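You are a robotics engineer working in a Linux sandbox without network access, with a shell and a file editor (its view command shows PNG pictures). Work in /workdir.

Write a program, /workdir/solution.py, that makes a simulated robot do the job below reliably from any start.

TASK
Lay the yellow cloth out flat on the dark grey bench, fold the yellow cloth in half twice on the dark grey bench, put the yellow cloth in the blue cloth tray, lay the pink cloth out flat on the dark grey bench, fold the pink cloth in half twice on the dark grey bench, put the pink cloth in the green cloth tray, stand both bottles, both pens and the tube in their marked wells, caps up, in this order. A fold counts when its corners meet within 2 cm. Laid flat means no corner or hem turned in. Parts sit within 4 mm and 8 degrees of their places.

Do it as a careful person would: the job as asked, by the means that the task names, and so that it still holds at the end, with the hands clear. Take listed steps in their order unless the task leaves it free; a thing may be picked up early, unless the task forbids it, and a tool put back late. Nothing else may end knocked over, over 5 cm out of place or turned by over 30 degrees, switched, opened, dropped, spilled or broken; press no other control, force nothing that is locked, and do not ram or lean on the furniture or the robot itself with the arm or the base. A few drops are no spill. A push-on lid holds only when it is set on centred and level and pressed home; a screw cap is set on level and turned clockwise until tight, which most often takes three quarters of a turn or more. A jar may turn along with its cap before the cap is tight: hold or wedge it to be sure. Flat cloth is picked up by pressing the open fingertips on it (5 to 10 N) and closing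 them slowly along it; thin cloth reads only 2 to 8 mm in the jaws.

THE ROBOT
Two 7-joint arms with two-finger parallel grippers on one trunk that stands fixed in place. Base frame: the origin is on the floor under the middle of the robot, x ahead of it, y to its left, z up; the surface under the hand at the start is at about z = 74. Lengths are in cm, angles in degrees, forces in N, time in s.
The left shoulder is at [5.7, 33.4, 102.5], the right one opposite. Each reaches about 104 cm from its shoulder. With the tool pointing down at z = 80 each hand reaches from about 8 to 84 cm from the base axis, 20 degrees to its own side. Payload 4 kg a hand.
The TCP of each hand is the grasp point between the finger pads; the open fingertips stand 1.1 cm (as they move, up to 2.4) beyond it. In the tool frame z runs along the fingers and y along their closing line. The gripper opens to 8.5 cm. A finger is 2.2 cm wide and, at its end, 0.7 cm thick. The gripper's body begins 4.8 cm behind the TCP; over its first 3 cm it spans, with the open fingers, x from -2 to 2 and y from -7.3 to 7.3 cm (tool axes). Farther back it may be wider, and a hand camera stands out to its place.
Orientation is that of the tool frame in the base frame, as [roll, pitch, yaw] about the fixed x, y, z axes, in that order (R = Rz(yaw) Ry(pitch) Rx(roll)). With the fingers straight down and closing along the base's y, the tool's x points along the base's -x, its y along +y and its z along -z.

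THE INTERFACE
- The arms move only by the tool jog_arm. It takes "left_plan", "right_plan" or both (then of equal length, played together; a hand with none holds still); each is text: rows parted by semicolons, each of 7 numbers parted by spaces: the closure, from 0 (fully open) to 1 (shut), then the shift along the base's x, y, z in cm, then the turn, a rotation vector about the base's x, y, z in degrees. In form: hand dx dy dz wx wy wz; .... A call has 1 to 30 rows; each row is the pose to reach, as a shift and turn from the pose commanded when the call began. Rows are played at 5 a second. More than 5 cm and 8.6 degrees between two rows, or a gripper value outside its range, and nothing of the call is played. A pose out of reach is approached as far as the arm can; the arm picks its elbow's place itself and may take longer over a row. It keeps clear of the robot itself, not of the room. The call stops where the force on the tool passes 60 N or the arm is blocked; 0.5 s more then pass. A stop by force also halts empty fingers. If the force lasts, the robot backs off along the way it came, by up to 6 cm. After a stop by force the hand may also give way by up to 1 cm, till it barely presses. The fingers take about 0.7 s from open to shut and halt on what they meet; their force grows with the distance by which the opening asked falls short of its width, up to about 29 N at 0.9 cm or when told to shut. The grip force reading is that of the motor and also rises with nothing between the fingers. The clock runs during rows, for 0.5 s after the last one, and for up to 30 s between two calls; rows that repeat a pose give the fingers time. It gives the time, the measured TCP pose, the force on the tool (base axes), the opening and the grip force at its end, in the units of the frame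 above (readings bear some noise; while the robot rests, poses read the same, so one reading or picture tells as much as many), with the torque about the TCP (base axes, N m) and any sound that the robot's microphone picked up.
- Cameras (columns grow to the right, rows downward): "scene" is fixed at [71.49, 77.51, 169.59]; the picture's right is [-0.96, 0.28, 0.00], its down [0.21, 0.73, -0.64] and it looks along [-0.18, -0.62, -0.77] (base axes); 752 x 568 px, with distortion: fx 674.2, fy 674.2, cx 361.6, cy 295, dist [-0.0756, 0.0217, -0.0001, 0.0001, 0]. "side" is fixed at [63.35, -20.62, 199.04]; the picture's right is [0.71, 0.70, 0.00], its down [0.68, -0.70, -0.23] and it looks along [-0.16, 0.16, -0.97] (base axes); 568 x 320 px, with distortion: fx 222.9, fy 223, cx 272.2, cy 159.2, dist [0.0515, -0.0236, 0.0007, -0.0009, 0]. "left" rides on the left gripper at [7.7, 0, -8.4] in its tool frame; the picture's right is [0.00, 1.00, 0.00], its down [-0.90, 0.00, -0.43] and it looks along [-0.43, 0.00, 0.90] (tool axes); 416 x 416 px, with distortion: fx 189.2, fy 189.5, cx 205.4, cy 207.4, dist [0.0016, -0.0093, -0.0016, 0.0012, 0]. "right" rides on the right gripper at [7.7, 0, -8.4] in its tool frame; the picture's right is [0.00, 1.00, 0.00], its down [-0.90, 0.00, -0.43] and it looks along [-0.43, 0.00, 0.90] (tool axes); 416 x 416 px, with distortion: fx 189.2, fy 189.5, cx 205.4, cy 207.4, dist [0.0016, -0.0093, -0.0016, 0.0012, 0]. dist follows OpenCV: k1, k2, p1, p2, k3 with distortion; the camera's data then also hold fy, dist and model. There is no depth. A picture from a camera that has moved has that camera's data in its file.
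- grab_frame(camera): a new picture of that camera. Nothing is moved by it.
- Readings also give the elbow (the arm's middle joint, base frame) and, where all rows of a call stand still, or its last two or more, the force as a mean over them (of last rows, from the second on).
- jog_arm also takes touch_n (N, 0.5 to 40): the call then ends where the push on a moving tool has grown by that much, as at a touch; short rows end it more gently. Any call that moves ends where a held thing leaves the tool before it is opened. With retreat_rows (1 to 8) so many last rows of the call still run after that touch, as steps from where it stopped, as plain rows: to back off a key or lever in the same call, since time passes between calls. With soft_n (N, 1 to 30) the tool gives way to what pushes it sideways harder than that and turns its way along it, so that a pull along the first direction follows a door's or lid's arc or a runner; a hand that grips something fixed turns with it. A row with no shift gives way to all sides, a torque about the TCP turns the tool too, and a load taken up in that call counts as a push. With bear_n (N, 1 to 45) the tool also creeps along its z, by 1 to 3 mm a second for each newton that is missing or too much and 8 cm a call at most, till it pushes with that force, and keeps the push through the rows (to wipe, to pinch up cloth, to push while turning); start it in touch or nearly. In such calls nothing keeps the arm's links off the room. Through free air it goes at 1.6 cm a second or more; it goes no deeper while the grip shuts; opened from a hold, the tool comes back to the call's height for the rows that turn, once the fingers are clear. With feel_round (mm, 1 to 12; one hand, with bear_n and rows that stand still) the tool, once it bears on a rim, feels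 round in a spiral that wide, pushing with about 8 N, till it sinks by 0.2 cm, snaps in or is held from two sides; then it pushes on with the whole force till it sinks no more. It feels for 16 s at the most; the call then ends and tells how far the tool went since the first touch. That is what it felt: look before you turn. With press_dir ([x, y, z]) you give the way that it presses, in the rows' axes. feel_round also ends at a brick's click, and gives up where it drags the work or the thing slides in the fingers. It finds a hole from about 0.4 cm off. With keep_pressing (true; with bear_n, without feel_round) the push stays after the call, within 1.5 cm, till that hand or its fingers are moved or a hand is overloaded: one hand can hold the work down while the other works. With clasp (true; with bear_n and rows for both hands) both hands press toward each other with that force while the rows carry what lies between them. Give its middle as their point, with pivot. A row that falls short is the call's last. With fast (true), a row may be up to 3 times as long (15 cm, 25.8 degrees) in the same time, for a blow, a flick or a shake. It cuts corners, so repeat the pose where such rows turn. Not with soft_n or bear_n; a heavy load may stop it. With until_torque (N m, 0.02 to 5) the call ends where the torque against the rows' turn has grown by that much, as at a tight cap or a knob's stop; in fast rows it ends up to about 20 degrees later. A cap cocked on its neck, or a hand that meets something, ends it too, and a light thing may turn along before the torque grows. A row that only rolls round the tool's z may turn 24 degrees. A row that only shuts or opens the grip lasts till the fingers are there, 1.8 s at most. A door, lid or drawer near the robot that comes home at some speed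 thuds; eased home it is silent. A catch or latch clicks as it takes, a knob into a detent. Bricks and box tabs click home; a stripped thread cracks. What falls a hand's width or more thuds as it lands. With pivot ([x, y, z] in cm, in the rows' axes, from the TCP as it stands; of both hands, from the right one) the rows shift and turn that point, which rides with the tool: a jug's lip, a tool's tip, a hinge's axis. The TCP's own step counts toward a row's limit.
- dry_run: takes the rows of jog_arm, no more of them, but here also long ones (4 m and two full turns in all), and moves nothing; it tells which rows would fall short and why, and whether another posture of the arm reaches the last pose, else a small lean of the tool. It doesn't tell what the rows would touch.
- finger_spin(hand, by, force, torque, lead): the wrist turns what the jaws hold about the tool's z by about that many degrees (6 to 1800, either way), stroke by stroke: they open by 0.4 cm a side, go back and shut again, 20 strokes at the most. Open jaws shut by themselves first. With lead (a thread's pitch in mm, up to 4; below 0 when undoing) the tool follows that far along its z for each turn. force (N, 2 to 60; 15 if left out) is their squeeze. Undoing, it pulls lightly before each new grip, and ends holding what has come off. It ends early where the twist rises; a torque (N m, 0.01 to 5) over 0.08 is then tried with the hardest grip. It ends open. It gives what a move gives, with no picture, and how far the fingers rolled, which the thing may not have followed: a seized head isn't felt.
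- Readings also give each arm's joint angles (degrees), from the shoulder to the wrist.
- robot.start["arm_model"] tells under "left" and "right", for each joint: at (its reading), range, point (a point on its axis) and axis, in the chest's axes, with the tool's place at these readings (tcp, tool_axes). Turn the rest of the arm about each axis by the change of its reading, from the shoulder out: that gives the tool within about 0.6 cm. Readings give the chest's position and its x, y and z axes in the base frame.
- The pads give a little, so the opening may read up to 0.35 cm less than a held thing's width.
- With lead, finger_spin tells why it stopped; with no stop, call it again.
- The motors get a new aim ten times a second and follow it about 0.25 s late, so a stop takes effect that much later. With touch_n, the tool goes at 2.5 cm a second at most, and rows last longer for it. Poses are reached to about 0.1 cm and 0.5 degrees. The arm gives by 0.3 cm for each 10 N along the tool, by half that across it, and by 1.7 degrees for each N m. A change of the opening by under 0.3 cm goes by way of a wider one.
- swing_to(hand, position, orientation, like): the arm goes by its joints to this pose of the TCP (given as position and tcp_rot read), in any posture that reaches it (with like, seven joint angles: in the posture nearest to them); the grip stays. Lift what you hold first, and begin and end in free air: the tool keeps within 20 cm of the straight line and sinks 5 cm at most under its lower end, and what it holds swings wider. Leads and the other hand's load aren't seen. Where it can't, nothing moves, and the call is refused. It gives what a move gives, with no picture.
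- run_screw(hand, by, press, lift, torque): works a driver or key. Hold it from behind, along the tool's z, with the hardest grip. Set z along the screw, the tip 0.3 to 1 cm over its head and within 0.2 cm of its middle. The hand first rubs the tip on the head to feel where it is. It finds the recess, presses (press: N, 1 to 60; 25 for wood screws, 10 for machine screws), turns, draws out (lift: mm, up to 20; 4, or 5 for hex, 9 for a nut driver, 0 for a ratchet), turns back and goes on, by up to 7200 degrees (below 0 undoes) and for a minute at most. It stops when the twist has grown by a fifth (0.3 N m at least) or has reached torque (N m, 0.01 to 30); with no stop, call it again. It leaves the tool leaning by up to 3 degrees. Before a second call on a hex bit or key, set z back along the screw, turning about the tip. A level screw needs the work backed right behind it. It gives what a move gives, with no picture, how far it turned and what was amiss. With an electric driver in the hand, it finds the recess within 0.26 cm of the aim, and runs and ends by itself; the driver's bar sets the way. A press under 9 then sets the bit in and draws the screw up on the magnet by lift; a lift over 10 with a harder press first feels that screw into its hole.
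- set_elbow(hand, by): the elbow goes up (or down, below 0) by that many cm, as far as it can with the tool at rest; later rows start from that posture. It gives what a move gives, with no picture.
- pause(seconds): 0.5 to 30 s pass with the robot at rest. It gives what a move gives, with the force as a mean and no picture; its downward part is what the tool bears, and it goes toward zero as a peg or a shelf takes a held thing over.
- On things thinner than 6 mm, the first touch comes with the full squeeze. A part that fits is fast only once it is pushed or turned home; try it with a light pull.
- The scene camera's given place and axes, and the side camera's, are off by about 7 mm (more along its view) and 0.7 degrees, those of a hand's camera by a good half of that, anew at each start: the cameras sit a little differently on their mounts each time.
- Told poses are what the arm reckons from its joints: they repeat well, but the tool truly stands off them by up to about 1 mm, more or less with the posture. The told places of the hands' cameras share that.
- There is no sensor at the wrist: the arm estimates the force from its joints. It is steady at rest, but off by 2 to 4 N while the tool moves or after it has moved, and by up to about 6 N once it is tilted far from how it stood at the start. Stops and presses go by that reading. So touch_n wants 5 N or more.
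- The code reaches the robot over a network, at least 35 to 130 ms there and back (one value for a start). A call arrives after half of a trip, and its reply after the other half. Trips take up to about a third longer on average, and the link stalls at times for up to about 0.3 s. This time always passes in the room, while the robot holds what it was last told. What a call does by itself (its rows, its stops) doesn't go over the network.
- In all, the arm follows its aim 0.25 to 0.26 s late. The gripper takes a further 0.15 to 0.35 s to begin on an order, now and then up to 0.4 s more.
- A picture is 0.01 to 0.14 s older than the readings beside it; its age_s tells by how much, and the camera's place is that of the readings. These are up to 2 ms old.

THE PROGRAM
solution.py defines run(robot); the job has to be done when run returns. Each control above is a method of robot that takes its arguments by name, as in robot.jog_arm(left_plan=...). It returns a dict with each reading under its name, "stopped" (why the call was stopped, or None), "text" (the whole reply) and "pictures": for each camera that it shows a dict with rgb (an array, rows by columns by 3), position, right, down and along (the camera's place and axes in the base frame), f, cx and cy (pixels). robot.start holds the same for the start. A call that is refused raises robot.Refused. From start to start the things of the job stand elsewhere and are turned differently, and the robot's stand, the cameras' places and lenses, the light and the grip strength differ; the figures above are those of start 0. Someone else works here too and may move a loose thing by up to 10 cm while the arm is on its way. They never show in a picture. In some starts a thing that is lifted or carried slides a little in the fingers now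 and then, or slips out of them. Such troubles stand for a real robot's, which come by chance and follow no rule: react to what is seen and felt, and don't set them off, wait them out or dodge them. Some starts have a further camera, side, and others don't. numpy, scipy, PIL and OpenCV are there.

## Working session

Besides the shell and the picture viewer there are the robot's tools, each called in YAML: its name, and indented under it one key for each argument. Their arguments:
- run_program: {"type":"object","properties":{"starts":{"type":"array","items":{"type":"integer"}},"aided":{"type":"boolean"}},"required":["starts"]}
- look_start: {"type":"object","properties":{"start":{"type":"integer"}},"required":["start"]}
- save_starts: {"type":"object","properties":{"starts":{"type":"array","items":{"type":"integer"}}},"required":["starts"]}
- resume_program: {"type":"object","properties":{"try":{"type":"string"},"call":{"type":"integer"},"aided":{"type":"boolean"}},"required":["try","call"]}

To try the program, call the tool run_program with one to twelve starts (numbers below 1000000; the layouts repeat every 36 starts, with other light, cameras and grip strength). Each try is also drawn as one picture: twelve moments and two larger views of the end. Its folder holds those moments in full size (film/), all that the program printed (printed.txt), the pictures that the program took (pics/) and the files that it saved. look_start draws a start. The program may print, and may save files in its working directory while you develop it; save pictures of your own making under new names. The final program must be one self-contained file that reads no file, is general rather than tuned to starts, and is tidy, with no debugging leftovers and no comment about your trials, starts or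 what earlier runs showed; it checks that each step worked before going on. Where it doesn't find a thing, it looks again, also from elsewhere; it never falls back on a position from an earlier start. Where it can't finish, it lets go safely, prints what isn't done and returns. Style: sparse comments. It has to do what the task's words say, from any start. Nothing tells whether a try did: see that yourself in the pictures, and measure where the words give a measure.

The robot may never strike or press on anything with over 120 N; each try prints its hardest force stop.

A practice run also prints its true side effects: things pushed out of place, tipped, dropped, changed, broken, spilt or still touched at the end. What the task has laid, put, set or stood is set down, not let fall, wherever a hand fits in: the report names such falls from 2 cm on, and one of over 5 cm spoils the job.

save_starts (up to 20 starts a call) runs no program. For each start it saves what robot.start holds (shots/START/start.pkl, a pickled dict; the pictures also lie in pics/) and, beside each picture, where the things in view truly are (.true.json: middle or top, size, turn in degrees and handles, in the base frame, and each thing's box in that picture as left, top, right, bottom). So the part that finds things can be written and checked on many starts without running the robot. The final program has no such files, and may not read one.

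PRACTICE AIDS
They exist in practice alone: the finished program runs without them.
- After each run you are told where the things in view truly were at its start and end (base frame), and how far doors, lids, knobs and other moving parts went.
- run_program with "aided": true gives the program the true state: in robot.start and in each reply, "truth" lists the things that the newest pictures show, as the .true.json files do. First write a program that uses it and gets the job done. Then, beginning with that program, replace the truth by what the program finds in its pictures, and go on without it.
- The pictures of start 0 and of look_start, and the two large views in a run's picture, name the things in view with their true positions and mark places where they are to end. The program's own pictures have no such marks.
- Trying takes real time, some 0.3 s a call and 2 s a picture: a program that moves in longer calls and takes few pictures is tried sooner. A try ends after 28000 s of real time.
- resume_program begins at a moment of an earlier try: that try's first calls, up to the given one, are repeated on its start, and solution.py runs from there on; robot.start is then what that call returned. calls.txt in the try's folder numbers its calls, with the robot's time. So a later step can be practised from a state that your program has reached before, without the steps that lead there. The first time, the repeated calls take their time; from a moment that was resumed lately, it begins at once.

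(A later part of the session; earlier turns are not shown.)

View /workdir/v/a.png

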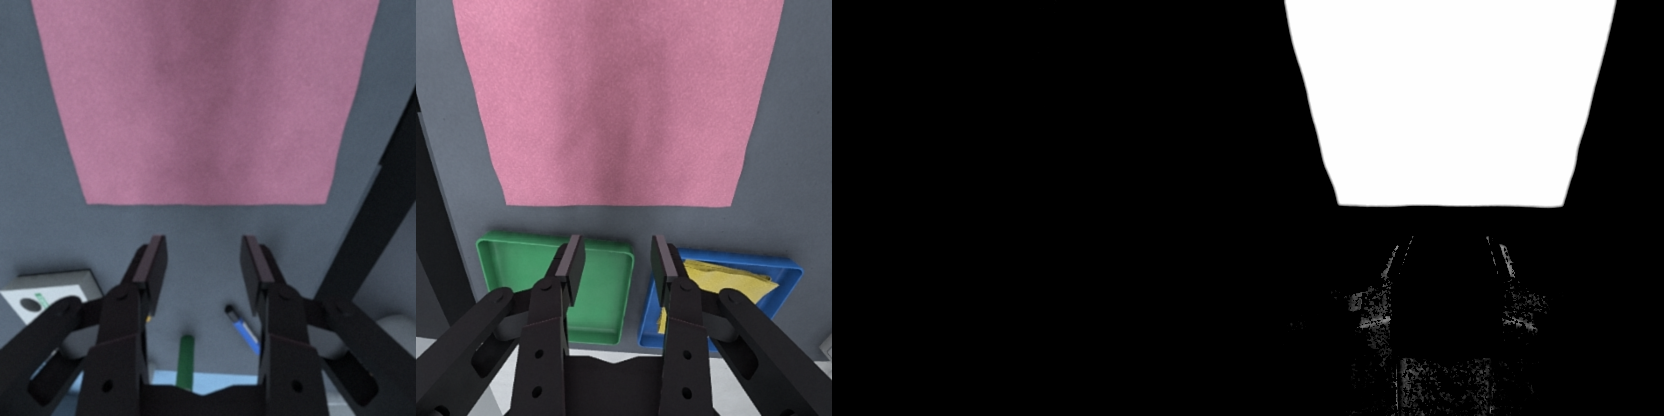

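```bash
cd /workdir; wc -l src/*; cat src/10_core.py src/20_view.py
```

```text
  284 src/10_core.py
  156 src/20_view.py
  144 src/30_shape.py
  587 src/40_cloth.py
  194 src/50_find.py
  275 src/60_kit.py
  196 src/80_job.py
 1836 total
"""Flattens and folds two cloths, lays them in their trays and stands the cleaning kit in its block."""
import itertools
import math
from collections import namedtuple
from functools import cached_property, partial

import cv2
import numpy as np
from scipy.optimize import least_squares, minimize
from scipy.spatial.transform import Rotation
import time, pickle  #D
T0, LIMIT = time.time(), 55  #D
LOG = open("log.txt", "w", buffering=1)  #D
def log(*a): print(*[np.round(x, 2).tolist() if isinstance(x, (np.ndarray, float)) else x for x in a], file=LOG)  #D

BENCH = 74.0
HANDS = ("left", "right")
SIDE = {"left": 1, "right": -1}
OTHER = {"left": "right", "right": "left"}
SHOULDER = {"left": np.array([5.7, 33.4, 102.5]), "right": np.array([5.7, -33.4, 102.5])}
WRIST = 30.95
NEAR, REACH = 25.5, 70.5
JAW = 8.5
UP = np.array([0.0, 0.0, 1.0])


class Trouble(Exception):
    """A step that could not be done."""


def unit(v):
    v = np.asarray(v, float)
    return v / max(np.linalg.norm(v), 1e-9)


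def norm(v):
    return float(np.linalg.norm(v))


def heading(angle):
    return np.array([math.cos(math.radians(angle)), math.sin(math.radians(angle))])


def bearing(v):
    return math.degrees(math.atan2(v[1], v[0]))


def across(v):
    return np.array([-v[1], v[0]])


def at(xy, z):
    return np.array([xy[0], xy[1], z], float)


def wrap(angle, near=0.0, period=360.0):
    return (angle - near + period / 2) % period - period / 2 + near


def closure(width):
    return float(np.clip(1 - width / JAW, 0, 1))


# ---------------------------------------------------------------- motion

class Pose(namedtuple("Pose", "p yaw lean grip")):
    """TCP place; yaw 0 has the camera toward the robot; lean is where the fingers point, in degrees from down."""

    @property
    def axes(self):
        tilt = Rotation.from_rotvec([self.lean[1], -self.lean[0], 0], degrees=True)
        return (tilt * Rotation.from_euler("z", self.yaw, degrees=True)).as_matrix() @ np.diag([-1.0, 1.0, -1.0])

    @property
    def wrist(self):
        return self.p - WRIST * self.axes[:, 2]

    def spheres(self):
        """Rough shape of the hand and wrist: middles and radii."""
        half = JAW * (1 - self.grip) / 2
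        finger = [(0.55, half + 0.4, 1.2, 0.75), (-0.55, half + 0.4, 1.2, 0.75), (0, half + 0.7, -0.8, 1.2),
                  (0, half + 1.3, -3.4, 1.6), (0, 2.8 + half * 0.55, -6.8, 2.2)]
        shape = np.array([(x, side * y, z, r) for x, y, z, r in finger for side in (1, -1)] + [
            (0, 0, -10.5, 4.2), (7.7, 0, -9.7, 2.8), (5, 0, -14, 2), (-4.5, 0, -15, 2.6), (0, 0, -17, 4.8),
            (0, 0, -23, 6.3), (0, 0, -30, 7)])
        return np.column_stack([self.p + shape[:, :3] @ self.axes.T, shape[:, 3]])

    def but(self, **changes):
        return self._replace(**{k: np.array(v, float) if k in ("p", "lean") else v for k, v in changes.items()})

    def shifted(self, by):
        return self.but(p=self.p + by)

    def close_to(self, other):
        return norm(self.p - other.p) < 1 and norm(self.axes - other.axes) < 0.15

    def toward(self, other, part):
        return Pose(*(a + part * (b - a) for a, b in zip(self, other)))


def pose(p, yaw, lean=(0, 0), grip=0.0):
    return Pose(np.array(p, float), float(yaw), np.array(lean, float), grip)


def pose_from(hand, p, axes, grip):
    z = axes[:, 2]
    lean = unit(z[:2]) * math.degrees(math.acos(np.clip(-z[2], -1, 1)))
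    upright = Rotation.from_rotvec([-lean[1], lean[0], 0], degrees=True).apply(axes[:, 0])
    return pose(p, wrap(bearing(-upright), 146 * SIDE[hand]), lean, grip)


def gap(first, second):
    """Least distance between two sets of spheres."""
    if not len(first) or not len(second):
        return math.inf
    return float((np.linalg.norm(first[:, None, :3] - second[:, :3], axis=-1) - first[:, 3:] - second[:, 3]).min())


def in_reach(hand, q):
    return NEAR <= norm(q.wrist - SHOULDER[hand]) <= REACH


def reaching(hand, q):
    """The pose, leaned away from the shoulder or toward it as far as its place needs."""
    out = unit((q.p - SHOULDER[hand])[:2]) * (-1 if norm(q.wrist - SHOULDER[hand]) < NEAR else 1)
    for extra in range(0, 60, 2):
        leaned = q.but(lean=q.lean + extra * out)
        if in_reach(hand, leaned):
            break
    return leaned


def overlooking(hand, xy, height, yaw):
    """The hand above a place or, if that is too far, nearer the shoulder and pointing at it."""
    out = unit(xy - SHOULDER[hand][:2])
    for lean in range(0, 60, 2):
        q = pose(at(xy - height * math.tan(math.radians(lean)) * out, BENCH + height), yaw, lean * out)
        if norm(q.wrist - SHOULDER[hand]) <= REACH:
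            break
    return q


def resting(hand):
    return pose([38, 36 * SIDE[hand], BENCH + 30], 150 * SIDE[hand])


class Rig:
    """The two arms and their cameras."""

    def __init__(self, robot):
        self.robot = robot
        self.now = dict(robot.start)
        self.grip = {h: closure(self.width(h)) for h in HANDS}
        self.mount = {h: np.zeros(6) for h in HANDS}
        self.truth = robot.start.get("truth")  #D
        self.calls = 0  #D

    def width(self, hand):
        return self.now[hand + "_gripper_width"]

    def force(self, hand):
        return np.array(self.now[hand + "_force"], float)

    def pose(self, hand):
        axes = Rotation.from_euler("xyz", self.now[hand + "_tcp_rot"], degrees=True).as_matrix()
        return pose_from(hand, self.now[hand + "_position"], axes, self.grip[hand])

    def call(self, control, **arguments):
        t0 = time.time()  #D
        if t0 - T0 > LIMIT * 60: raise Trouble("time")  #D
        self.calls += 1  #D
        reply = getattr(self.robot, control)(**arguments)
        self.now.update(reply)
        self.truth = reply.get("truth") or self.truth  #D
        if control != "dry_run": log("#%d" % self.calls, control[:4], "%.0fs t=%.1f" % (time.time() - t0, self.now["clock"]), *[" ".join([h[0], *("%.1f" % v for v in self.pose(h).p), "y%.0f" % self.pose(h).yaw, "l%.0f,%.0f" % tuple(self.pose(h).lean), "F%.0f,%.0f,%.0f" % tuple(self.force(h)), "w%.2f/%.0f" % (self.width(h), self.now[h + "_grip_force"])]) for h in HANDS if h + "_plan" in arguments or h == arguments.get("hand")], arguments.get("camera", ""), {k: v for k, v in arguments.items() if k not in ("left_plan", "right_plan", "camera")} or "", (reply.get("stopped") or "")[:200])  #D
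        return reply

    def look(self, hand):
        picture = self.call("grab_frame", camera=hand)["pictures"][hand]
        return View(picture, hand, self.mount[hand])

    def plan_text(self, hand, poses):
        start = self.pose(hand)
        turns = Rotation.from_matrix([q.axes @ start.axes.T for q in poses]).as_rotvec(degrees=True)
        return "; ".join(" ".join("%.3f" % v for v in (q.grip, *(q.p - start.p), *turn)) for q, turn in zip(poses, turns))

    def play(self, rows, **options):
        """Runs each hand's poses as rows; tells why they were stopped, if they were."""
        for first in range(0, max(map(len, rows.values())), 30):
            part = {h: poses[first:first + 30] for h, poses in rows.items()}
            plans = {h + "_plan": self.plan_text(h, poses) for h, poses in part.items()}
            self.grip.update({h: poses[-1].grip for h, poses in part.items()})
            reply = self.call("jog_arm", **plans, **options)
            if reply["stopped"]:
                return reply["stopped"]
            if "out of reach" in reply["text"]: log("SHORT", reply["text"][reply["text"].index("out of reach") - 11:][:230].split("\n")[0], [(self.now[h + "_joint angles"], self.now[h + "_elbow"]) for h in part])  #D
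            if "out of reach" in reply["text"] and not all(self.pose(h).close_to(poses[-1]) for h, poses in part.items()):
                return "a pose is out of reach"
        return None

    def rows_for(self, ways, step, turn_step=7.8):
        ways = {h: w if isinstance(w, list) else [w] for h, w in ways.items()}
        rows = {h: [] for h in ways}
        last = {h: self.pose(h) for h in ways}
        for i in range(max(map(len, ways.values()))):
            goal = {h: w[min(i, len(w) - 1)] for h, w in ways.items()}
            count = 1
            for h, q in goal.items():
                turn = abs(q.yaw - last[h].yaw) + 0.3 * norm(q.lean - last[h].lean), norm(q.lean - last[h].lean)
                count = max(count, math.ceil(norm(q.p - last[h].p) / step), math.ceil(math.hypot(*turn) / turn_step))
            for h, q in goal.items():
                rows[h] += [last[h].toward(q, (j + 1) / count) for j in range(count)]
            last = goal
        return rows

    def can_follow(self, hand, way):
        rows = self.rows_for({hand: way}, 40, 40)[hand]
        try:
            reply = self.call("dry_run", **{hand + "_plan": self.plan_text(hand, rows)})
        except self.robot.Refused as refusal:
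            log("dry refused", str(refusal)[:150])  #D
            return False
        if any("fall short" in key for key in reply): log("dry", len(rows), reply["text"][:170])  #D
        return not any("fall short" in key for key in reply)

    def move(self, ways, step=4.5, hold=0, **options):
        """Takes each hand through its waypoints, the hands in step with each other."""
        return self.play({h: r + r[-1:] * hold for h, r in self.rows_for(ways, step).items()}, **options)

    def withdraw(self, ways, step=2.5):
        """A move away from what was held, taken up again where it ends because that has left the fingers."""
        rows = self.rows_for(ways, step)
        hand = next(iter(rows))
        for _ in range(3):
            if not self.play(rows):
                return
            done = int(np.argmin([norm(q.p - self.pose(hand).p) for q in rows[hand]]))
            rows = {h: poses[done:] for h, poses in rows.items()}

    def settle(self, hand):
        """Swings the arm into the posture with the elbow up and the wrist in the middle of its range."""
        here = self.pose(hand)
        if here.p[2] < BENCH + 25:
            self.move({hand: reaching(hand, here.but(p=at(here.p, BENCH + 28)))})
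        q = pose([42, 26 * SIDE[hand], BENCH + 32], 90 * SIDE[hand])
        orientation = Rotation.from_matrix(q.axes).as_euler("xyz", degrees=True)
        self.call("swing_to", hand=hand, position=q.p.tolist(), orientation=orientation.tolist(), like=[-20, 22, -45, 88, 15, 80, 56])

    def travel(self, goals):
        """Goes through free air, round the other hand if it is in the way."""
        for h in goals:
            if abs(self.now[h + "_joint angles"][6] + SIDE[h] * self.pose(h).yaw - 146) > 150:
                self.settle(h)
        here = {h: self.pose(h) for h in HANDS}

        def route(spread, rise):
            ways = {}
            for h, goal in goals.items():
                z = max(here[h].p[2], goal.p[2], BENCH + rise)
                wide = [q.but(p=at(q.p + [0, spread * SIDE[h], 0], z)) for q in (here[h], goal)]
                ways[h] = [reaching(h, q) for q in wide] + [goal] if spread else [goal]
            return ways

        def clearance(ways):
            rows = self.rows_for(ways, 4.5)
            count = len(next(iter(rows.values())))
            return min(gap(*(rows.get(h, [here[h]] * count)[i].spheres() for h in HANDS)) for i in range(count))

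        routes = [route(spread, rise) for spread, rise in ((0, 0), (4, 0), (9, 0), (15, 0), (15, 30))]
        ways = next((r for r in routes if clearance(r) > 0.5), None) or max(routes, key=clearance)
        for attempt in range(4):
            stopped = self.move(ways)
            if not stopped:
                return
            for h in HANDS if attempt == 1 else ():
                self.settle(h)
            here = {h: self.pose(h) for h in HANDS}
            ways = route(6 + 6 * (attempt % 2), 20) if attempt != 1 else route(0, 0)
        raise Trouble(f"an arm could not get to its place: {stopped}")

    def thing(self, name):  #D
        tr = self.truth.get("things", self.truth) if isinstance(self.truth, dict) else self.truth  #D
        return next((t for t in tr or [] if t["name"] == name and "centre" in t), None)  #D


# ---------------------------------------------------------------- pictures

CAMERA = np.array([7.7, 0.0, -8.4])
CLEAR_ROWS = 232
MAP_CORNER, MAP_SHAPE, CELL = np.array([12.0, -66.0]), (470, 660), 0.2
# Hue range and least saturation, once the bench is made neutral grey.
COLOURS = {
    "yellow": (41, 60, 0.42), "pink": (-26, -2, 0.24), "red": (-4, 14, 0.42), "orange": (26, 46, 0.34),
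    "green": (105, 165, 0.2), "blue": (205, 232, 0.3),
}


class View:
    """A hand camera's picture, with the camera's mounting error taken out."""

    def __init__(self, picture, hand, mount):
        self.picture, self.hand = picture, hand
        self.rgb = picture["rgb"]
        self.focal = np.array([picture["f"], picture.get("fy", picture["f"])])
        self.middle = np.array([picture["cx"], picture["cy"]])
        self.dist = np.array(picture.get("dist", np.zeros(5)), float)
        self.shades = {}
        self.remount(mount)

    def remount(self, mount):
        told = np.array([self.picture[k] for k in ("right", "down", "along")], float).T
        self.place = np.array(self.picture["position"], float) + told @ mount[:3]
        self.axes = told @ Rotation.from_rotvec(mount[3:], degrees=True).as_matrix()

    def project(self, points):
        d = (np.asarray(points, float) - self.place) @ self.axes
        x, y = (d[..., i] / np.maximum(d[..., 2], 1e-3) for i in (0, 1))
        k1, k2, p1, p2, _ = self.dist
        r = np.minimum(x * x + y * y, 3.0)
        gain = 1 + k1 * r + k2 * r * r
        u = x * gain + 2 * p1 * x * y + p2 * (r + 2 * x * x)
        v = y * gain + p1 * (r + 2 * y * y) + 2 * p2 * x * y
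        return np.stack([u, v], -1) * self.focal + self.middle

    def rays(self, pixels):
        plain = ((np.asarray(pixels, float).reshape(-1, 2) - self.middle) / self.focal)[:, None]
        xy = cv2.undistortPoints(plain, np.eye(3), self.dist)[:, 0]
        return np.column_stack([xy, np.ones(len(xy))]) @ self.axes.T

    def on_level(self, pixels, z):
        rays = self.rays(pixels)
        return (self.place + rays * ((z - self.place[2]) / rays[:, 2:]))[:, :2]

    def read(self, image, points):
        """The image at a grid of points in space, and which of them it shows."""
        uv = self.project(points).astype(np.float32)
        seen = (uv.min(-1) > 2) & (uv[..., 0] < image.shape[1] - 3) & (uv[..., 1] < CLEAR_ROWS)
        return cv2.remap(image, uv[..., 0], uv[..., 1], cv2.INTER_LINEAR), seen

    def from_above(self, image, z):
        """The image as a map of the level z (rows along x, columns along y), and where it shows that level."""
        points = MAP_CORNER + CELL * np.moveaxis(np.indices(MAP_SHAPE), 0, -1)
        return self.read(image, np.dstack([points, np.full(MAP_SHAPE, z)]))

    @cached_property
    def clear(self):
        """The pixels that the open fingers don't cover."""
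        rows, columns = np.indices(self.rgb.shape[:2])
        return (rows < CLEAR_ROWS) | ((rows < 315) & (np.abs(columns - self.middle[0]) < 22))

    @cached_property
    def hsv(self):
        """Hue, saturation and brightness, with the bench as neutral grey of brightness 1."""
        rgb = cv2.GaussianBlur(self.rgb.astype(np.float32), (0, 0), 0.6)
        pixels = np.argwhere(np.ones((CLEAR_ROWS // 4, rgb.shape[1] // 4))) * 4
        places, samples = self.on_level(pixels[:, ::-1], BENCH), rgb[pixels[:, 0], pixels[:, 1]]
        dull = np.ptp(samples, axis=1) < 0.33 * samples.max(1)
        central = dull & (np.abs(places - [58, 0]) < [26, 38]).all(1)
        samples = samples[central if central.sum() > 300 else dull]
        low, high = np.percentile(samples.sum(1), [20, 50])
        grey = samples[(samples.sum(1) >= low) & (samples.sum(1) <= high)].mean(0)
        return cv2.cvtColor(rgb / grey, cv2.COLOR_RGB2HSV)

    def shade(self, colour):
        """From 1 where a pixel has the colour to -1 where it has not."""
        if colour not in self.shades:
            hue, saturation, light = np.moveaxis(self.hsv, -1, 0)
            if colour == "white":
                fit = np.minimum((light - 1.55) / 0.3, (0.3 - saturation) / 0.1)
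            elif colour == "black":
                fit = np.minimum((0.72 - light) / 0.15, (0.45 - saturation) / 0.1)
            else:
                low, high, least = COLOURS[colour]
                inside = (high - low) / 2 - np.abs(wrap(hue - (low + high) / 2))
                fit = np.minimum(np.minimum(inside / 2, (saturation - least) / 0.12), (light - 0.3) / 0.1)
            self.shades[colour] = np.clip(fit, -1, 1).astype(np.float32)
        return self.shades[colour]


def blend(views, images, z):
    """Mean map of the level z over the views that show each place; -1 where none does."""
    maps = [view.from_above(image, z) for view, image in zip(views, images)]
    count = sum(seen.astype(np.float32) for _, seen in maps)
    return np.where(count > 0, sum(image * seen for image, seen in maps) / np.maximum(count, 1), -1), count > 0


def blobs(mask):
    """The mask's connected pieces, largest first."""
    count, labels, stats, _ = cv2.connectedComponentsWithStats(mask.astype(np.uint8))
    return (labels == i for i in sorted(range(1, count), key=lambda i: -stats[i, cv2.CC_STAT_AREA]))


def outline(mask):
    contours = cv2.findContours(mask.astype(np.uint8), cv2.RETR_EXTERNAL, cv2.CHAIN_APPROX_NONE)[0]
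    return max(contours, key=len)[:, 0, ::-1]


def calibrate(views):
    """The camera's offset from its told place that makes the rays to like marks in the views meet."""
    z = BENCH + 1
    maps = []
    for view in views:
        light = np.log(view.rgb.astype(np.float32).mean(2) + 10)
        light, seen = view.from_above(light, z)
        detail = cv2.GaussianBlur(light, (0, 0), 1) - cv2.GaussianBlur(light, (0, 0), 12)
        maps.append((np.clip(128 + 110 * detail, 0, 255).astype(np.uint8), cv2.erode(seen.astype(np.uint8), np.ones((21, 21)))))
    pairs = []
    for i, j in itertools.permutations(range(len(views)), 2):
        (first, seen_first), (second, seen_second) = maps[i], maps[j]
        marks = cv2.goodFeaturesToTrack(first, 120, 0.03, 6, mask=seen_first & seen_second, blockSize=7)
        if marks is None:
            continue
        there, found, misfit = cv2.calcOpticalFlowPyrLK(first, second, marks, None, winSize=(13, 13), maxLevel=2)
        back = cv2.calcOpticalFlowPyrLK(second, first, there, None, winSize=(13, 13), maxLevel=2)[0]
        good = (found[:, 0] == 1) & (np.linalg.norm(back - marks, axis=-1)[:, 0] < 0.4) & (misfit[:, 0] < 12)
        if good.any():
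            places = [np.column_stack([MAP_CORNER + CELL * m[good, 0, ::-1], np.full(good.sum(), z)]) for m in (marks, there)]
            pairs.append((views[i], views[i].project(places[0]), views[j], views[j].project(places[1])))

    def misses(mount):
        for view in views:
            view.remount(mount)
        gaps = [mount / 0.25 * 0.05]
        for first, pixels, second, others in pairs:
            rays, base = first.rays(pixels), second.place - first.place
            normal = np.cross(rays, base)
            other = second.rays(others)
            gap = np.sum(normal * other, 1) / np.linalg.norm(normal, axis=1) / np.linalg.norm(other, axis=1)
            gaps.append(gap * (second.place[2] - z))
        return np.concatenate(gaps)

    mount = np.zeros(6)
    for scale in (0.3, 0.1, 0.05):
        mount = least_squares(misses, mount, loss="cauchy", f_scale=scale).x
    for view in views:
        view.remount(mount)
    left = misses(mount)  #D
    log("mount", mount, "marks", len(left), "median gap", float(np.median(np.abs(left))))  #D
    return mount
```

```bash
cd /workdir; cat src/30_shape.py
```

```text
# ---------------------------------------------------------------- cloth outlines

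CLOTH = 27.5
HALF = CLOTH / 2
Corner = namedtuple("Corner", "xy index edges runs")


class Patch:
    """A cloth's outline and creases, as it lies on the bench."""

    def __init__(self, views, colour, z, mask, seen):
        self.views, self.colour, self.level = views, colour, z
        cells = outline(mask)
        self.mask = cv2.fillPoly(np.zeros(MAP_SHAPE, np.uint8), [cells[:, ::-1].copy()], 1)
        self.rim = MAP_CORNER + CELL * cells
        self.area = float(self.mask.sum()) * CELL ** 2
        self.middle = MAP_CORNER + CELL * np.argwhere(self.mask).mean(0)
        self.whole = not (cv2.dilate(self.mask, np.ones((5, 5))) > seen).any()
        self.depth = CELL * cv2.distanceTransform(self.mask, cv2.DIST_L2, 5)
        self.slopes, count = np.zeros((2, *MAP_SHAPE)), np.zeros(MAP_SHAPE)
        for view in views:
            light, shown = view.from_above(np.log(view.hsv[..., 2] + 0.05), z)
            shown = cv2.erode((shown & (view.from_above(view.shade(colour), z)[0] > 0)).astype(np.uint8), np.ones((7, 7)))
            self.slopes += np.array(np.gradient(cv2.GaussianBlur(light, (0, 0), 1.5))) / CELL * shown
            count += shown
        self.slopes /= np.maximum(count, 1)

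    @staticmethod
    def sample(image, points):
        cells = np.clip(np.round((np.asarray(points) - MAP_CORNER) / CELL).astype(int), 0, np.array(MAP_SHAPE) - 1)
        return image[..., cells[..., 0], cells[..., 1]]

    def slopes_round(self, xy, radius):
        offsets = np.argwhere(np.ones((21, 21))) / 10 - 1
        return self.sample(self.slopes, xy + radius * offsets[np.hypot(*offsets.T) <= 1])

    def roughness(self, xy, radius=3.2):
        return float(np.percentile(np.hypot(*self.slopes_round(xy, radius)), 90))

    def over_creases(self, xy):
        """The direction that crosses the creases round a place."""
        slopes = self.slopes_round(xy, 3.5)
        return np.linalg.eigh(slopes @ slopes.T)[1][:, 1]

    def walk(self, index, way):
        """Rim points from one on, in one direction."""
        return self.rim[(index + way * np.arange(len(self.rim) // 2)) % len(self.rim)]

    @cached_property
    def corners(self):
        """The square corners of the rim, each with the directions and lengths of its two straight edges."""
        ahead, behind = np.roll(self.rim, -12, 0) - self.rim, np.roll(self.rim, 12, 0) - self.rim
        bend = np.sum(ahead * behind, 1) / np.linalg.norm(ahead, axis=1).clip(0.1) / np.linalg.norm(behind, axis=1).clip(0.1)
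        convex = self.sample(self.mask, self.rim + (ahead + behind) / 3) > 0
        found = []
        for i in np.flatnonzero(convex & (bend > -0.5) & (bend == np.max([np.roll(bend, k) for k in range(-10, 11)], axis=0))):
            lines, runs = [], []
            for way in (1, -1):
                points = self.walk(i, way)
                near = points[5:30].astype(np.float32)
                along = cv2.fitLine(near, cv2.DIST_L2, 0, 0.01, 0.01)[:2, 0].astype(float)
                lines.append((along * np.sign(along @ (near[-1] - near[0])), near.mean(0)))
                ends = range(10, len(points), 2)
                stray = (np.abs((points[:n] - points[0]) @ across(unit(points[n] - points[0]))).max() for n in ends)
                last = next((n for n, s in zip(ends, stray) if s > 0.55 + 0.02 * n * CELL), ends[-1])
                runs.append(norm(points[last - 4] - points[0]))
            edges = [along for along, _ in lines]
            if abs(edges[0] @ edges[1]) < 0.3 and min(runs) > 3.5:
                xy = np.linalg.solve([across(e) for e in edges], [across(e) @ on for e, on in lines])
                if norm(xy - self.rim[i]) < 1.0 and all(norm(xy - c.xy) > 2 for c in found):
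                    found.append(Corner(xy, int(i), edges, runs))
        for k, xy in enumerate(self.quad if self.dent < 0.9 else ()):  # a tip that is turned in hides its corner
            i = int(np.argmin(np.linalg.norm(self.rim - xy, axis=1)))
            hems = sorted((self.quad[j % 4] - xy for j in (k - 1, k + 1)), key=lambda hem: -unit(hem) @ (self.walk(i, 1)[30] - xy))
            if norm(self.rim[i] - xy) < 2.4 and abs(unit(hems[0]) @ unit(hems[1])) < 0.15 and all(norm(xy - c.xy) > 3 for c in found):
                found.append(Corner(xy, i, [unit(hem) for hem in hems], [norm(hem) for hem in hems]))
        return found

    @cached_property
    def quad(self):
        """Corners of the four straight lines that fit the rim best."""
        box = cv2.boxPoints(cv2.minAreaRect(self.rim.astype(np.float32))).astype(float)
        for _ in range(2):
            lines = []
            for a, b in zip(box, np.roll(box, -1, 0)):
                along, normal = unit(b - a), across(unit(b - a))
                t, off = (self.rim - a) @ along, (self.rim - a) @ normal
                near = self.rim[(t > 2) & (t < norm(b - a) - 2) & (np.abs(off) < 2.5)]
                if len(near) > 10:
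                    fit = cv2.fitLine(near.astype(np.float32), cv2.DIST_L1, 0, 0.01, 0.01)[:, 0].astype(float)
                    normal, a = across(fit[:2]), fit[2:]
                lines.append((normal, normal @ a))
            pairs = [(lines[k - 1], lines[k]) for k in range(4)]
            if min(abs(across(p[0]) @ q[0]) for p, q in pairs) < 0.7:
                break
            box = np.array([np.linalg.solve([p[0], q[0]], [p[1], q[1]]) for p, q in pairs])
        return box

    @cached_property
    def sides(self):
        return np.linalg.norm(np.roll(self.quad, -1, 0) - self.quad, axis=1)

    @cached_property
    def middles(self):
        return (self.quad + np.roll(self.quad, -1, 0)) / 2

    @cached_property
    def partings(self):
        """How far the rim and its four straight lines part at most: along the sides, and at the corners too."""
        border = np.concatenate([np.linspace(a, b, 100) for a, b in zip(self.quad, np.roll(self.quad, -1, 0))])
        apart = np.linalg.norm(border[:, None] - self.rim, axis=-1)
        gaps = np.concatenate([apart.min(1), apart.min(0)])
        from_corner = np.linalg.norm(np.concatenate([border, self.rim])[:, None] - self.quad, axis=-1).min(1)
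        return float(gaps[from_corner > 3.5].max(initial=0)), float(gaps.max())

    @property
    def dent(self):
        return self.partings[0]

    def spans(self, length, width, slack, dent, notch):
        """Whether the outline is a neat rectangle of this size."""
        sides = np.roll(self.sides, int(self.sides[::2].sum() < self.sides[1::2].sum()))
        return self.whole and np.abs(sides - [length, width] * 2).max() < slack and self.dent < dent and self.partings[1] < notch

    def notch(self, corner, hems):
        """Where the two hems near a corner would meet, and how far the cloth falls short of that place."""
        normals, offsets = [across(hem) for hem in hems], []
        for hem, normal in zip(hems, normals):
            along, off = (self.rim - corner) @ hem, (self.rim - corner) @ normal
            near = off[(along > 3) & (along < 8) & (np.abs(off) < 1.5)]
            if len(near) < 10:
                return None
            offsets.append(np.median(near))
        meeting = corner + np.linalg.solve(normals, offsets)
        return meeting, float(((self.rim - meeting) @ unit(hems[0] + hems[1])).min())


def find_patch(views, colour, z):
    shade, seen = blend(views, [v.shade(colour) for v in views], z)
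    mask = cv2.morphologyEx((shade > 0).astype(np.uint8), cv2.MORPH_CLOSE, np.ones((3, 3)))
    mask = next(blobs(cv2.morphologyEx(mask, cv2.MORPH_OPEN, np.ones((2, 2)), anchor=(0, 0)) & mask), None)
    return Patch(views, colour, z, mask, seen) if mask is not None and mask.sum() * CELL ** 2 > 60 else None
```

```bash
cd /workdir; sed -n 1,300p src/40_cloth.py
```

```text
# ---------------------------------------------------------------- cloth handling

# Openings of the jaws: for an exact ridge in one layer, for any grip, and for a ridge in two layers.
NARROW, PINCH, WIDE = 4.5, 6.0, 7.2
YAWS = (-12, 258)
HIGH = BENCH + 13
SMOOTH = 0.13
FROM_HEM, FROM_SIDE = 3.9, 1.8
EAR, LEAST_EAR = 1.39, 0.85
PRESS = {"bear_n": 8, "press_dir": [0, 0, -1]}
# The fingertips' way (along, above the bench) while they lay down a cloth that hangs in two halves.
LANDING = [(-23, 15), (-23, 12.3), (-23, 12.3), (-16, 10), (-10, 5.5), (-6, 1.4), (-4, 0.8), (0, 0.8)]
Spot = namedtuple("Spot", "xy closings flat span", defaults=[PINCH])
Ear = namedtuple("Ear", "corner out size")


def tip_length(width):
    return float(np.interp(width, [0, 3.2, 5, 6, JAW], [2.57, 2.5, 2.25, 2.05, 1.2]))


def touching(xy, yaw, lean, width, level=BENCH):
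    """The pose whose fingertips just touch the level at xy."""
    angle = math.radians(norm(lean))
    tip = tip_length(width)
    z = level + tip * math.cos(angle) + 1.1 * math.sin(angle)
    return pose(at(xy - tip * math.sin(angle) * unit(lean), z), yaw, lean, closure(width))


def by_tip(q, xy, height):
    """The pose, shifted so that the middle between its fingertips is at this height over xy."""
    return q.but(p=at(xy, BENCH + height) - tip_length(JAW * (1 - q.grip)) * q.axes[:, 2])


def slanted(xy, height, way, lean, width):
    """The right hand pointing against the way, with the edge of its lower fingertip at this height over xy."""
    q = pose(np.zeros(3), wrap(bearing(way) - 90, -180, 180), -lean * way, closure(width))
    side, angle = width / 2 + 0.7, math.radians(lean)
    return by_tip(q, xy - side * math.cos(angle) * way, height + side * math.sin(angle))


def yaw_range(hand):
    return sorted(SIDE[hand] * y for y in YAWS)


def yaws_for(hand, closing):
    low, high = yaw_range(hand)
    return np.arange(low + (bearing(closing) - 90 - low) % 180, high, 180)


def turned(poses, angle, middle=None):
    """The hands turned as one about their middle, and moved to another."""
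    own = np.mean([q.p for q in poses.values()], axis=0)
    spin = Rotation.from_euler("z", angle, degrees=True).as_matrix()
    return {h: q.but(p=(own if middle is None else middle) + spin @ ((q.p - own) * [1, 1, 0]), lean=spin[:2, :2] @ q.lean,
                     yaw=float(np.clip(q.yaw + angle, *yaw_range(h)))) for h, q in poses.items()}


def line_of(poses):
    return (poses["left"].p - poses["right"].p)[:2]


class Cloths:
    """Flattening and folding in the free part of the bench beside the trays."""

    def __init__(self, rig):
        self.rig = rig
        self.centre, self.near_edge, self.rims = None, None, None
        self.obstacles = np.zeros((0, 4))
        self.random = np.random.default_rng(0)
        self.led, self.best, self.stale = np.zeros(2), 0, 0
        self.variant = 0  #D

    def observe(self, colour, around=None, level=BENCH + 0.2):
        around = self.centre if around is None else around
        self.colour = colour  #D
        patch = None
        for attempt, shift in enumerate([(0, 0), (0, 0), (20, 0), (0, 20), (0, -24), (22, -24)]):
            middle = patch.middle if patch else around + shift
            yaws = {h: 180 * SIDE[h] if attempt else self.rig.pose(h).yaw for h in HANDS}
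            self.rig.travel({h: overlooking(h, middle + [0, 12.5 * SIDE[h]], 33, yaws[h]) for h in HANDS})
            patch = find_patch([self.rig.look(h) for h in HANDS], colour, level)
            if patch: self.report(patch, colour)  #D
            if patch and (patch.whole or attempt >= 2):
                return patch
        raise Trouble(f"the {colour} cloth was not found")

    def report(self, patch, colour):  #D
        t = self.rig.thing(colour + " cloth")  #D
        c = np.array(t["own_corners"]) if t else np.zeros((4, 3))  #D
        log("SEEN", colour, "area %.0f" % patch.area, "notch", patch.partings[1], np.round(patch.sides, 1), "dent", patch.dent, "whole" if patch.whole else "CUT", "FLAT" if patch.spans(CLOTH, CLOTH, 1.0, 0.7, 3.3) else "", "TRUE", t and t["lies_open"], t and t["top_z"], np.round(np.linalg.norm(c - np.roll(c, -1, 0), axis=1), 1), "at", c.tolist())  #D
        pickle.dump((self.rig.calls, colour, patch.rim, c), open("seen.pkl", "ab"))  #D

    def crowded(self, patch):
        """Whether something other than this cloth shows in the free space."""
        places = MAP_CORNER + CELL * np.moveaxis(np.indices(MAP_SHAPE), 0, -1)
        free = (np.abs(places - self.centre - [0, 1.5]) < [18, 17]).all(-1) & (cv2.dilate(patch.mask, np.ones((21, 21))) == 0)
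        for colour in COLOURS.keys() - {patch.colour}:
            shade = blend(patch.views, [v.shade(colour) for v in patch.views], BENCH + 1)[0]
            if (free & (shade > 0.3)).sum() * CELL ** 2 > 4:
                log("CROWDED", colour, places[free & (shade > 0.3)].mean(0), (free & (shade > 0.3)).sum() * CELL ** 2)  #D
                return True
        return False

    def find_ear(self, patch):
        """Looks at each corner from outside, where a tip that stands up shows too; gives the one that lacks most."""
        ears = []
        sides = np.argsort(patch.quad[:, 1]).reshape(2, 2)
        for pair in zip(*(sorted(side, key=lambda k: patch.quad[k, 0]) for side in sides[::-1])):
            goals = {}
            for h, k in zip(HANDS, pair):
                q = pose(np.zeros(3), 90 * SIDE[h], (0, -25 * SIDE[h]))
                eye = at(patch.quad[k] + 10 * unit(patch.quad[k] - patch.middle), BENCH + 23)
                goals[h] = reaching(h, q.but(p=eye - q.axes @ CAMERA))
            self.rig.travel(goals)
            for h, k in zip(HANDS, pair):
                hems = [unit(patch.quad[j % 4] - patch.quad[k]) for j in (k - 1, k + 1)]
                seen = find_patch([self.rig.look(h)], patch.colour, BENCH + 0.1)
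                corner, size = seen and seen.notch(patch.quad[k], hems) or patch.notch(patch.quad[k], hems) or (patch.quad[k], 0)
                ears.append(Ear(corner, -unit(hems[0] + hems[1]), size))
                t = self.rig.thing(patch.colour + " cloth"); c = np.array(t["own_corners"]) if t else np.zeros((4, 3)); j = np.linalg.norm(c[:, :2] - corner, axis=1).argmin()  #D
                log("CORNER", j, corner, "size", size, "true in", float((corner - c[j, :2]) @ ears[-1].out), "side", float((corner - c[j, :2]) @ across(ears[-1].out)), "z", c[j, 2] - 74.1)  #D
        worst = max(ears, key=lambda ear: ear.size)
        return worst if worst.size > LEAST_EAR else None

    # ---- choosing grips

    def grip_options(self, hand, spot):
        """Ways to put the open fingertips on a spot, with what each costs."""
        options = []
        leans = range(-32, 33, 8) if spot.flat else range(-48, 49, 8)
        for rank, closing in enumerate(spot.closings):
            for yaw, lean in itertools.product(yaws_for(hand, closing), leans):
                q = touching(spot.xy, yaw, lean * across(closing), spot.span)
                if in_reach(hand, q) and in_reach(hand, q.shifted([0, 0, 5])) and gap(q.spheres(), self.obstacles) > 0.7:
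                    options.append((0.4 * rank + abs(lean) / 14 + (lean / 30) ** 2 + abs(yaw - 146 * SIDE[hand]) / 110, q))
        return sorted(options, key=lambda option: option[0])[:24]

    def pair_plan(self, spots, goal):
        """The cheapest poses for both hands that stay clear of each other, also while their line turns to the goal."""
        turn = wrap(goal - bearing(spots["left"].xy - spots["right"].xy))
        if abs(turn) > 115:
            return math.inf, None

        def moments(plan):
            yield from (turned(plan, part * turn) for part in (0, 0.5, 1))
            yield from ({**plan, h: plan[h].shifted([0, 0, up])} for h in HANDS if not spots[h].flat for up in (5, 11))

        options = [[(cost + abs(q.yaw + turn - np.clip(q.yaw + turn, *yaw_range(h))) / 20, q)
                    for cost, q in self.grip_options(h, spots[h])] for h in HANDS]
        pairs = [(a + b, {"left": p, "right": q}) for (a, p), (b, q) in itertools.product(*options)]
        for cost, plan in sorted(pairs, key=lambda pair: pair[0]):
            if all(gap(*(q.spheres() for q in moment.values())) > 0.8 for moment in moments(plan)):
                return cost + abs(turn) / 90, plan
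        return math.inf, None

    def best_pair(self, candidates):
        """Poses and spots for the cheapest of (cost, spot, spot) that the hands can do."""
        least, best = math.inf, (None, None)
        for cost, a, b in sorted(candidates, key=lambda c: c[0])[:16]:
            for spots in ({"left": a, "right": b}, {"left": b, "right": a}):
                if cost + 0.5 < least:
                    effort, plan = self.pair_plan(spots, 90)
                    if cost + effort / 2 < least:
                        least, best = cost + effort / 2, (plan, spots)
        return best

    @staticmethod
    def fold_spot(patch, xy):
        over = bearing(patch.over_creases(xy))
        return Spot(xy, [heading(over + a) for a in (0, 30, -30, 60, -60, 90)], False)

    @staticmethod
    def hem_spot(patch, xy, inward):
        """A spot for a flat pinch across a hem, if the cloth is smooth there and both fingers are on it."""
        xy = xy + FROM_HEM * inward
        if patch.roughness(xy) < SMOOTH and patch.sample(patch.depth, [xy + 3.3 * inward, xy - 2.8 * inward]).min() > 0.3:
            return Spot(xy, [inward], True, NARROW)
        return None

    def corner_spot(self, patch, corner, side):
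        along = corner.edges[side]
        inward = across(along) * np.sign(across(along) @ corner.edges[1 - side])
        return self.hem_spot(patch, corner.xy + FROM_SIDE * along, inward)

    def hem_grips(self, patch):
        """Pairs of spots at both ends of a whole hem."""
        for a, b in itertools.permutations(patch.corners, 2):
            along = unit(b.xy - a.xy)
            length = norm(b.xy - a.xy)
            if CLOTH - 2.3 < length < CLOTH + 1.5 and a.edges[0] @ along > 0.88 and b.edges[1] @ along < -0.88:
                spots = self.corner_spot(patch, a, 0), self.corner_spot(patch, b, 1)
                if all(spots):
                    yield abs(length - CLOTH) - 3 + 15 * sum(patch.roughness(s.xy) for s in spots), *spots

    def corner_grips(self, patch):
        """Pairs of a spot at a free corner and one far along its hem."""
        for corner, side in itertools.product(patch.corners, (0, 1)):
            turn = np.sign(across(corner.edges[side]) @ corner.edges[1 - side])
            first = self.corner_spot(patch, corner, side)
            points = patch.walk(corner.index, 1 - 2 * side)
            apart = np.linalg.norm(points - corner.xy, axis=1)
            for distance in np.arange(min(25.5, apart.max() - 0.5), 13, -1.5) if first else ():
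                xy = points[np.argmax(apart > distance)]
                inward = turn * across(unit(xy - corner.xy))
                cost = 0.25 * (26 - distance) + 15 * patch.roughness(first.xy) + self.random.uniform(0, 0.5)
                second = distance < corner.runs[side] - 1 and self.hem_spot(patch, xy, inward)
                if second:
                    yield cost + 15 * patch.roughness(second.xy), first, second
                elif patch.sample(patch.depth, xy + 3 * inward) > 1.2:
                    yield cost + 1.9 + 0.4 * max(0, distance - corner.runs[side]), first, self.fold_spot(patch, xy + 3 * inward)

    def heap_grips(self, patch):
        """Pairs of spots on the folds, far apart and to one side of the cloth."""
        ring = MAP_CORNER + CELL * outline(patch.depth > min(2.8, 0.7 * patch.depth.max()))
        spots = [self.fold_spot(patch, xy) for xy in ring[::10]]
        for a, b in itertools.combinations(spots, 2):
            apart = norm(a.xy - b.xy)
            aside = abs((patch.middle - a.xy) @ across(unit(b.xy - a.xy)))
            if apart > 11.5:
                yield 0.25 * max(0, 20 - apart) - 0.25 * aside + self.random.uniform(0, 1), a, b

    def choose(self, patch):
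        """Hems come first; the edge that was held last may be turned under; another line and chance help out of a rut."""
        def weighed(candidates):
            for cost, a, b in candidates:
                ahead = unit((a.xy + b.xy) / 2 - patch.middle) @ self.led
                again = abs(unit(a.xy - b.xy)[1]) * min(self.stale, 2)
                yield cost + max(ahead, 0) + again + self.random.uniform(0, 0.8 * self.stale), a, b

        plan, spots = self.best_pair(weighed([*self.hem_grips(patch), *self.corner_grips(patch)]))
        return (plan, spots) if plan else self.best_pair(weighed(self.heap_grips(patch)))

    def rim_beside(self, x):
        """How far the trays come toward the free space near x."""
        distance = np.abs(self.rims[:, 0] - x)
        return self.rims[distance < distance.min() + 9, 1].max()

    def runway(self, poses, first, goal_x):
        """The clear stretch on which the hands can lean most as they lay a fold down: their ways, its direction, the lean."""
        tips = {h: (q.p + tip_length(0) * q.axes[:, 2])[:2] for h, q in poses.items()}
        offsets = {h: (tips[h] - tips[OTHER[h]]) / 2 for h in HANDS}
        if first:
            choices = [(np.array([x + 7 * sign, self.centre[1] + 1]), np.array([sign, 0.0])) for x in range(36, 60, 2) for sign in (1, -1)]
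        else:
            choices = [(np.array([x, self.rim_beside(x) + 14.5]), np.array([0.0, -1.0])) for x in range(34, 64, 2)]
        best = math.inf, None
        for (end, way), lean in itertools.product(choices, (28, 21, 14, 7, 0)):
            cost = (28 - lean) / 7 + abs(end[0] - 7 * way[0] - goal_x) / 12
            swept = np.array([(*(end + d * way + part * offsets["left"]), BENCH + 1, 0.5) for d in range(-24, 3, 2)
                              for part in np.linspace(-1, 1, 13) * (1 + 2 / norm(offsets["left"]))])
            cost += 10 * max(0, 0.5 - gap(swept, self.obstacles)) + 3 * max(0, self.near_edge + 1 - swept[:, 0].min())
            if cost < best[0]:
                ways = {h: [by_tip(q.but(lean=q.lean - lean * way, grip=1.0), end + offsets[h] + d * way, z) for d, z in LANDING]
                        for h, q in poses.items()}
                if all(in_reach(h, q) and gap(q.spheres(), self.obstacles) > 0.5 for h in HANDS for q in ways[h]):
                    best = cost, (ways, way, lean)
                    self.chosen = cost, end, way, lean  #D
        if not best[1]:
            raise Trouble("there is no room for a fold")
        log("RUNWAY", *self.chosen)  #D
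        return best[1]

    # ---- moves

    def holds(self, hand):
        return self.rig.grip[hand] > 0.9 and self.rig.width(hand) > 0.09

    def hover(self, plan):
        self.rig.travel({h: reaching(h, q.but(p=at(q.p, HIGH))) for h, q in plan.items()})

    def tighten(self, hands):
        weak = [h for h in hands if self.holds(h) and self.rig.now[h + "_grip_force"] < 14]
        if weak:
            self.rig.play({h: [self.rig.pose(h).but(grip=g) for g in (0.948, 1.0, 1.0)] for h in weak})

    def shut(self, hands, rows, **options):
        rig = self.rig
        rig.play({h: [rig.pose(h).but(grip=g) for g in (*np.linspace(rig.grip[h], 0.985, rows + 1)[1:], 0.948, 1.0)] for h in hands}, **options)
        self.tighten(hands)

    def press(self, hands):
        self.rig.play({h: [self.rig.pose(h)] * 6 for h in hands}, **PRESS)

    def pinch(self, plan):
        """Presses the open fingertips on flat cloth and draws them shut; two layers are let free before the last of it."""
        rig = self.rig
        rig.move({h: [q.shifted([0, 0, 4]), q.shifted([0, 0, 0.8])] for h, q in plan.items()})
        self.press(plan)
        if min(q.grip for q in plan.values()) < closure(PINCH + 0.5):
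            rig.play({h: [rig.pose(h).but(grip=closure(w)) for w in (*np.linspace(WIDE, 2.2, 9)[1:], 2.2)] for h in plan}, **PRESS)
            rig.play({h: [rig.pose(h).shifted([0, 0, 0.6])] * 2 for h in plan})
            self.shut(plan, 3)
        else:
            self.shut(plan, 8, **PRESS)

    def pluck(self, plan, heights):
        """Takes only the topmost folds, so that no pile is crushed; goes deeper while the fingers stay empty."""
        rig = self.rig
```

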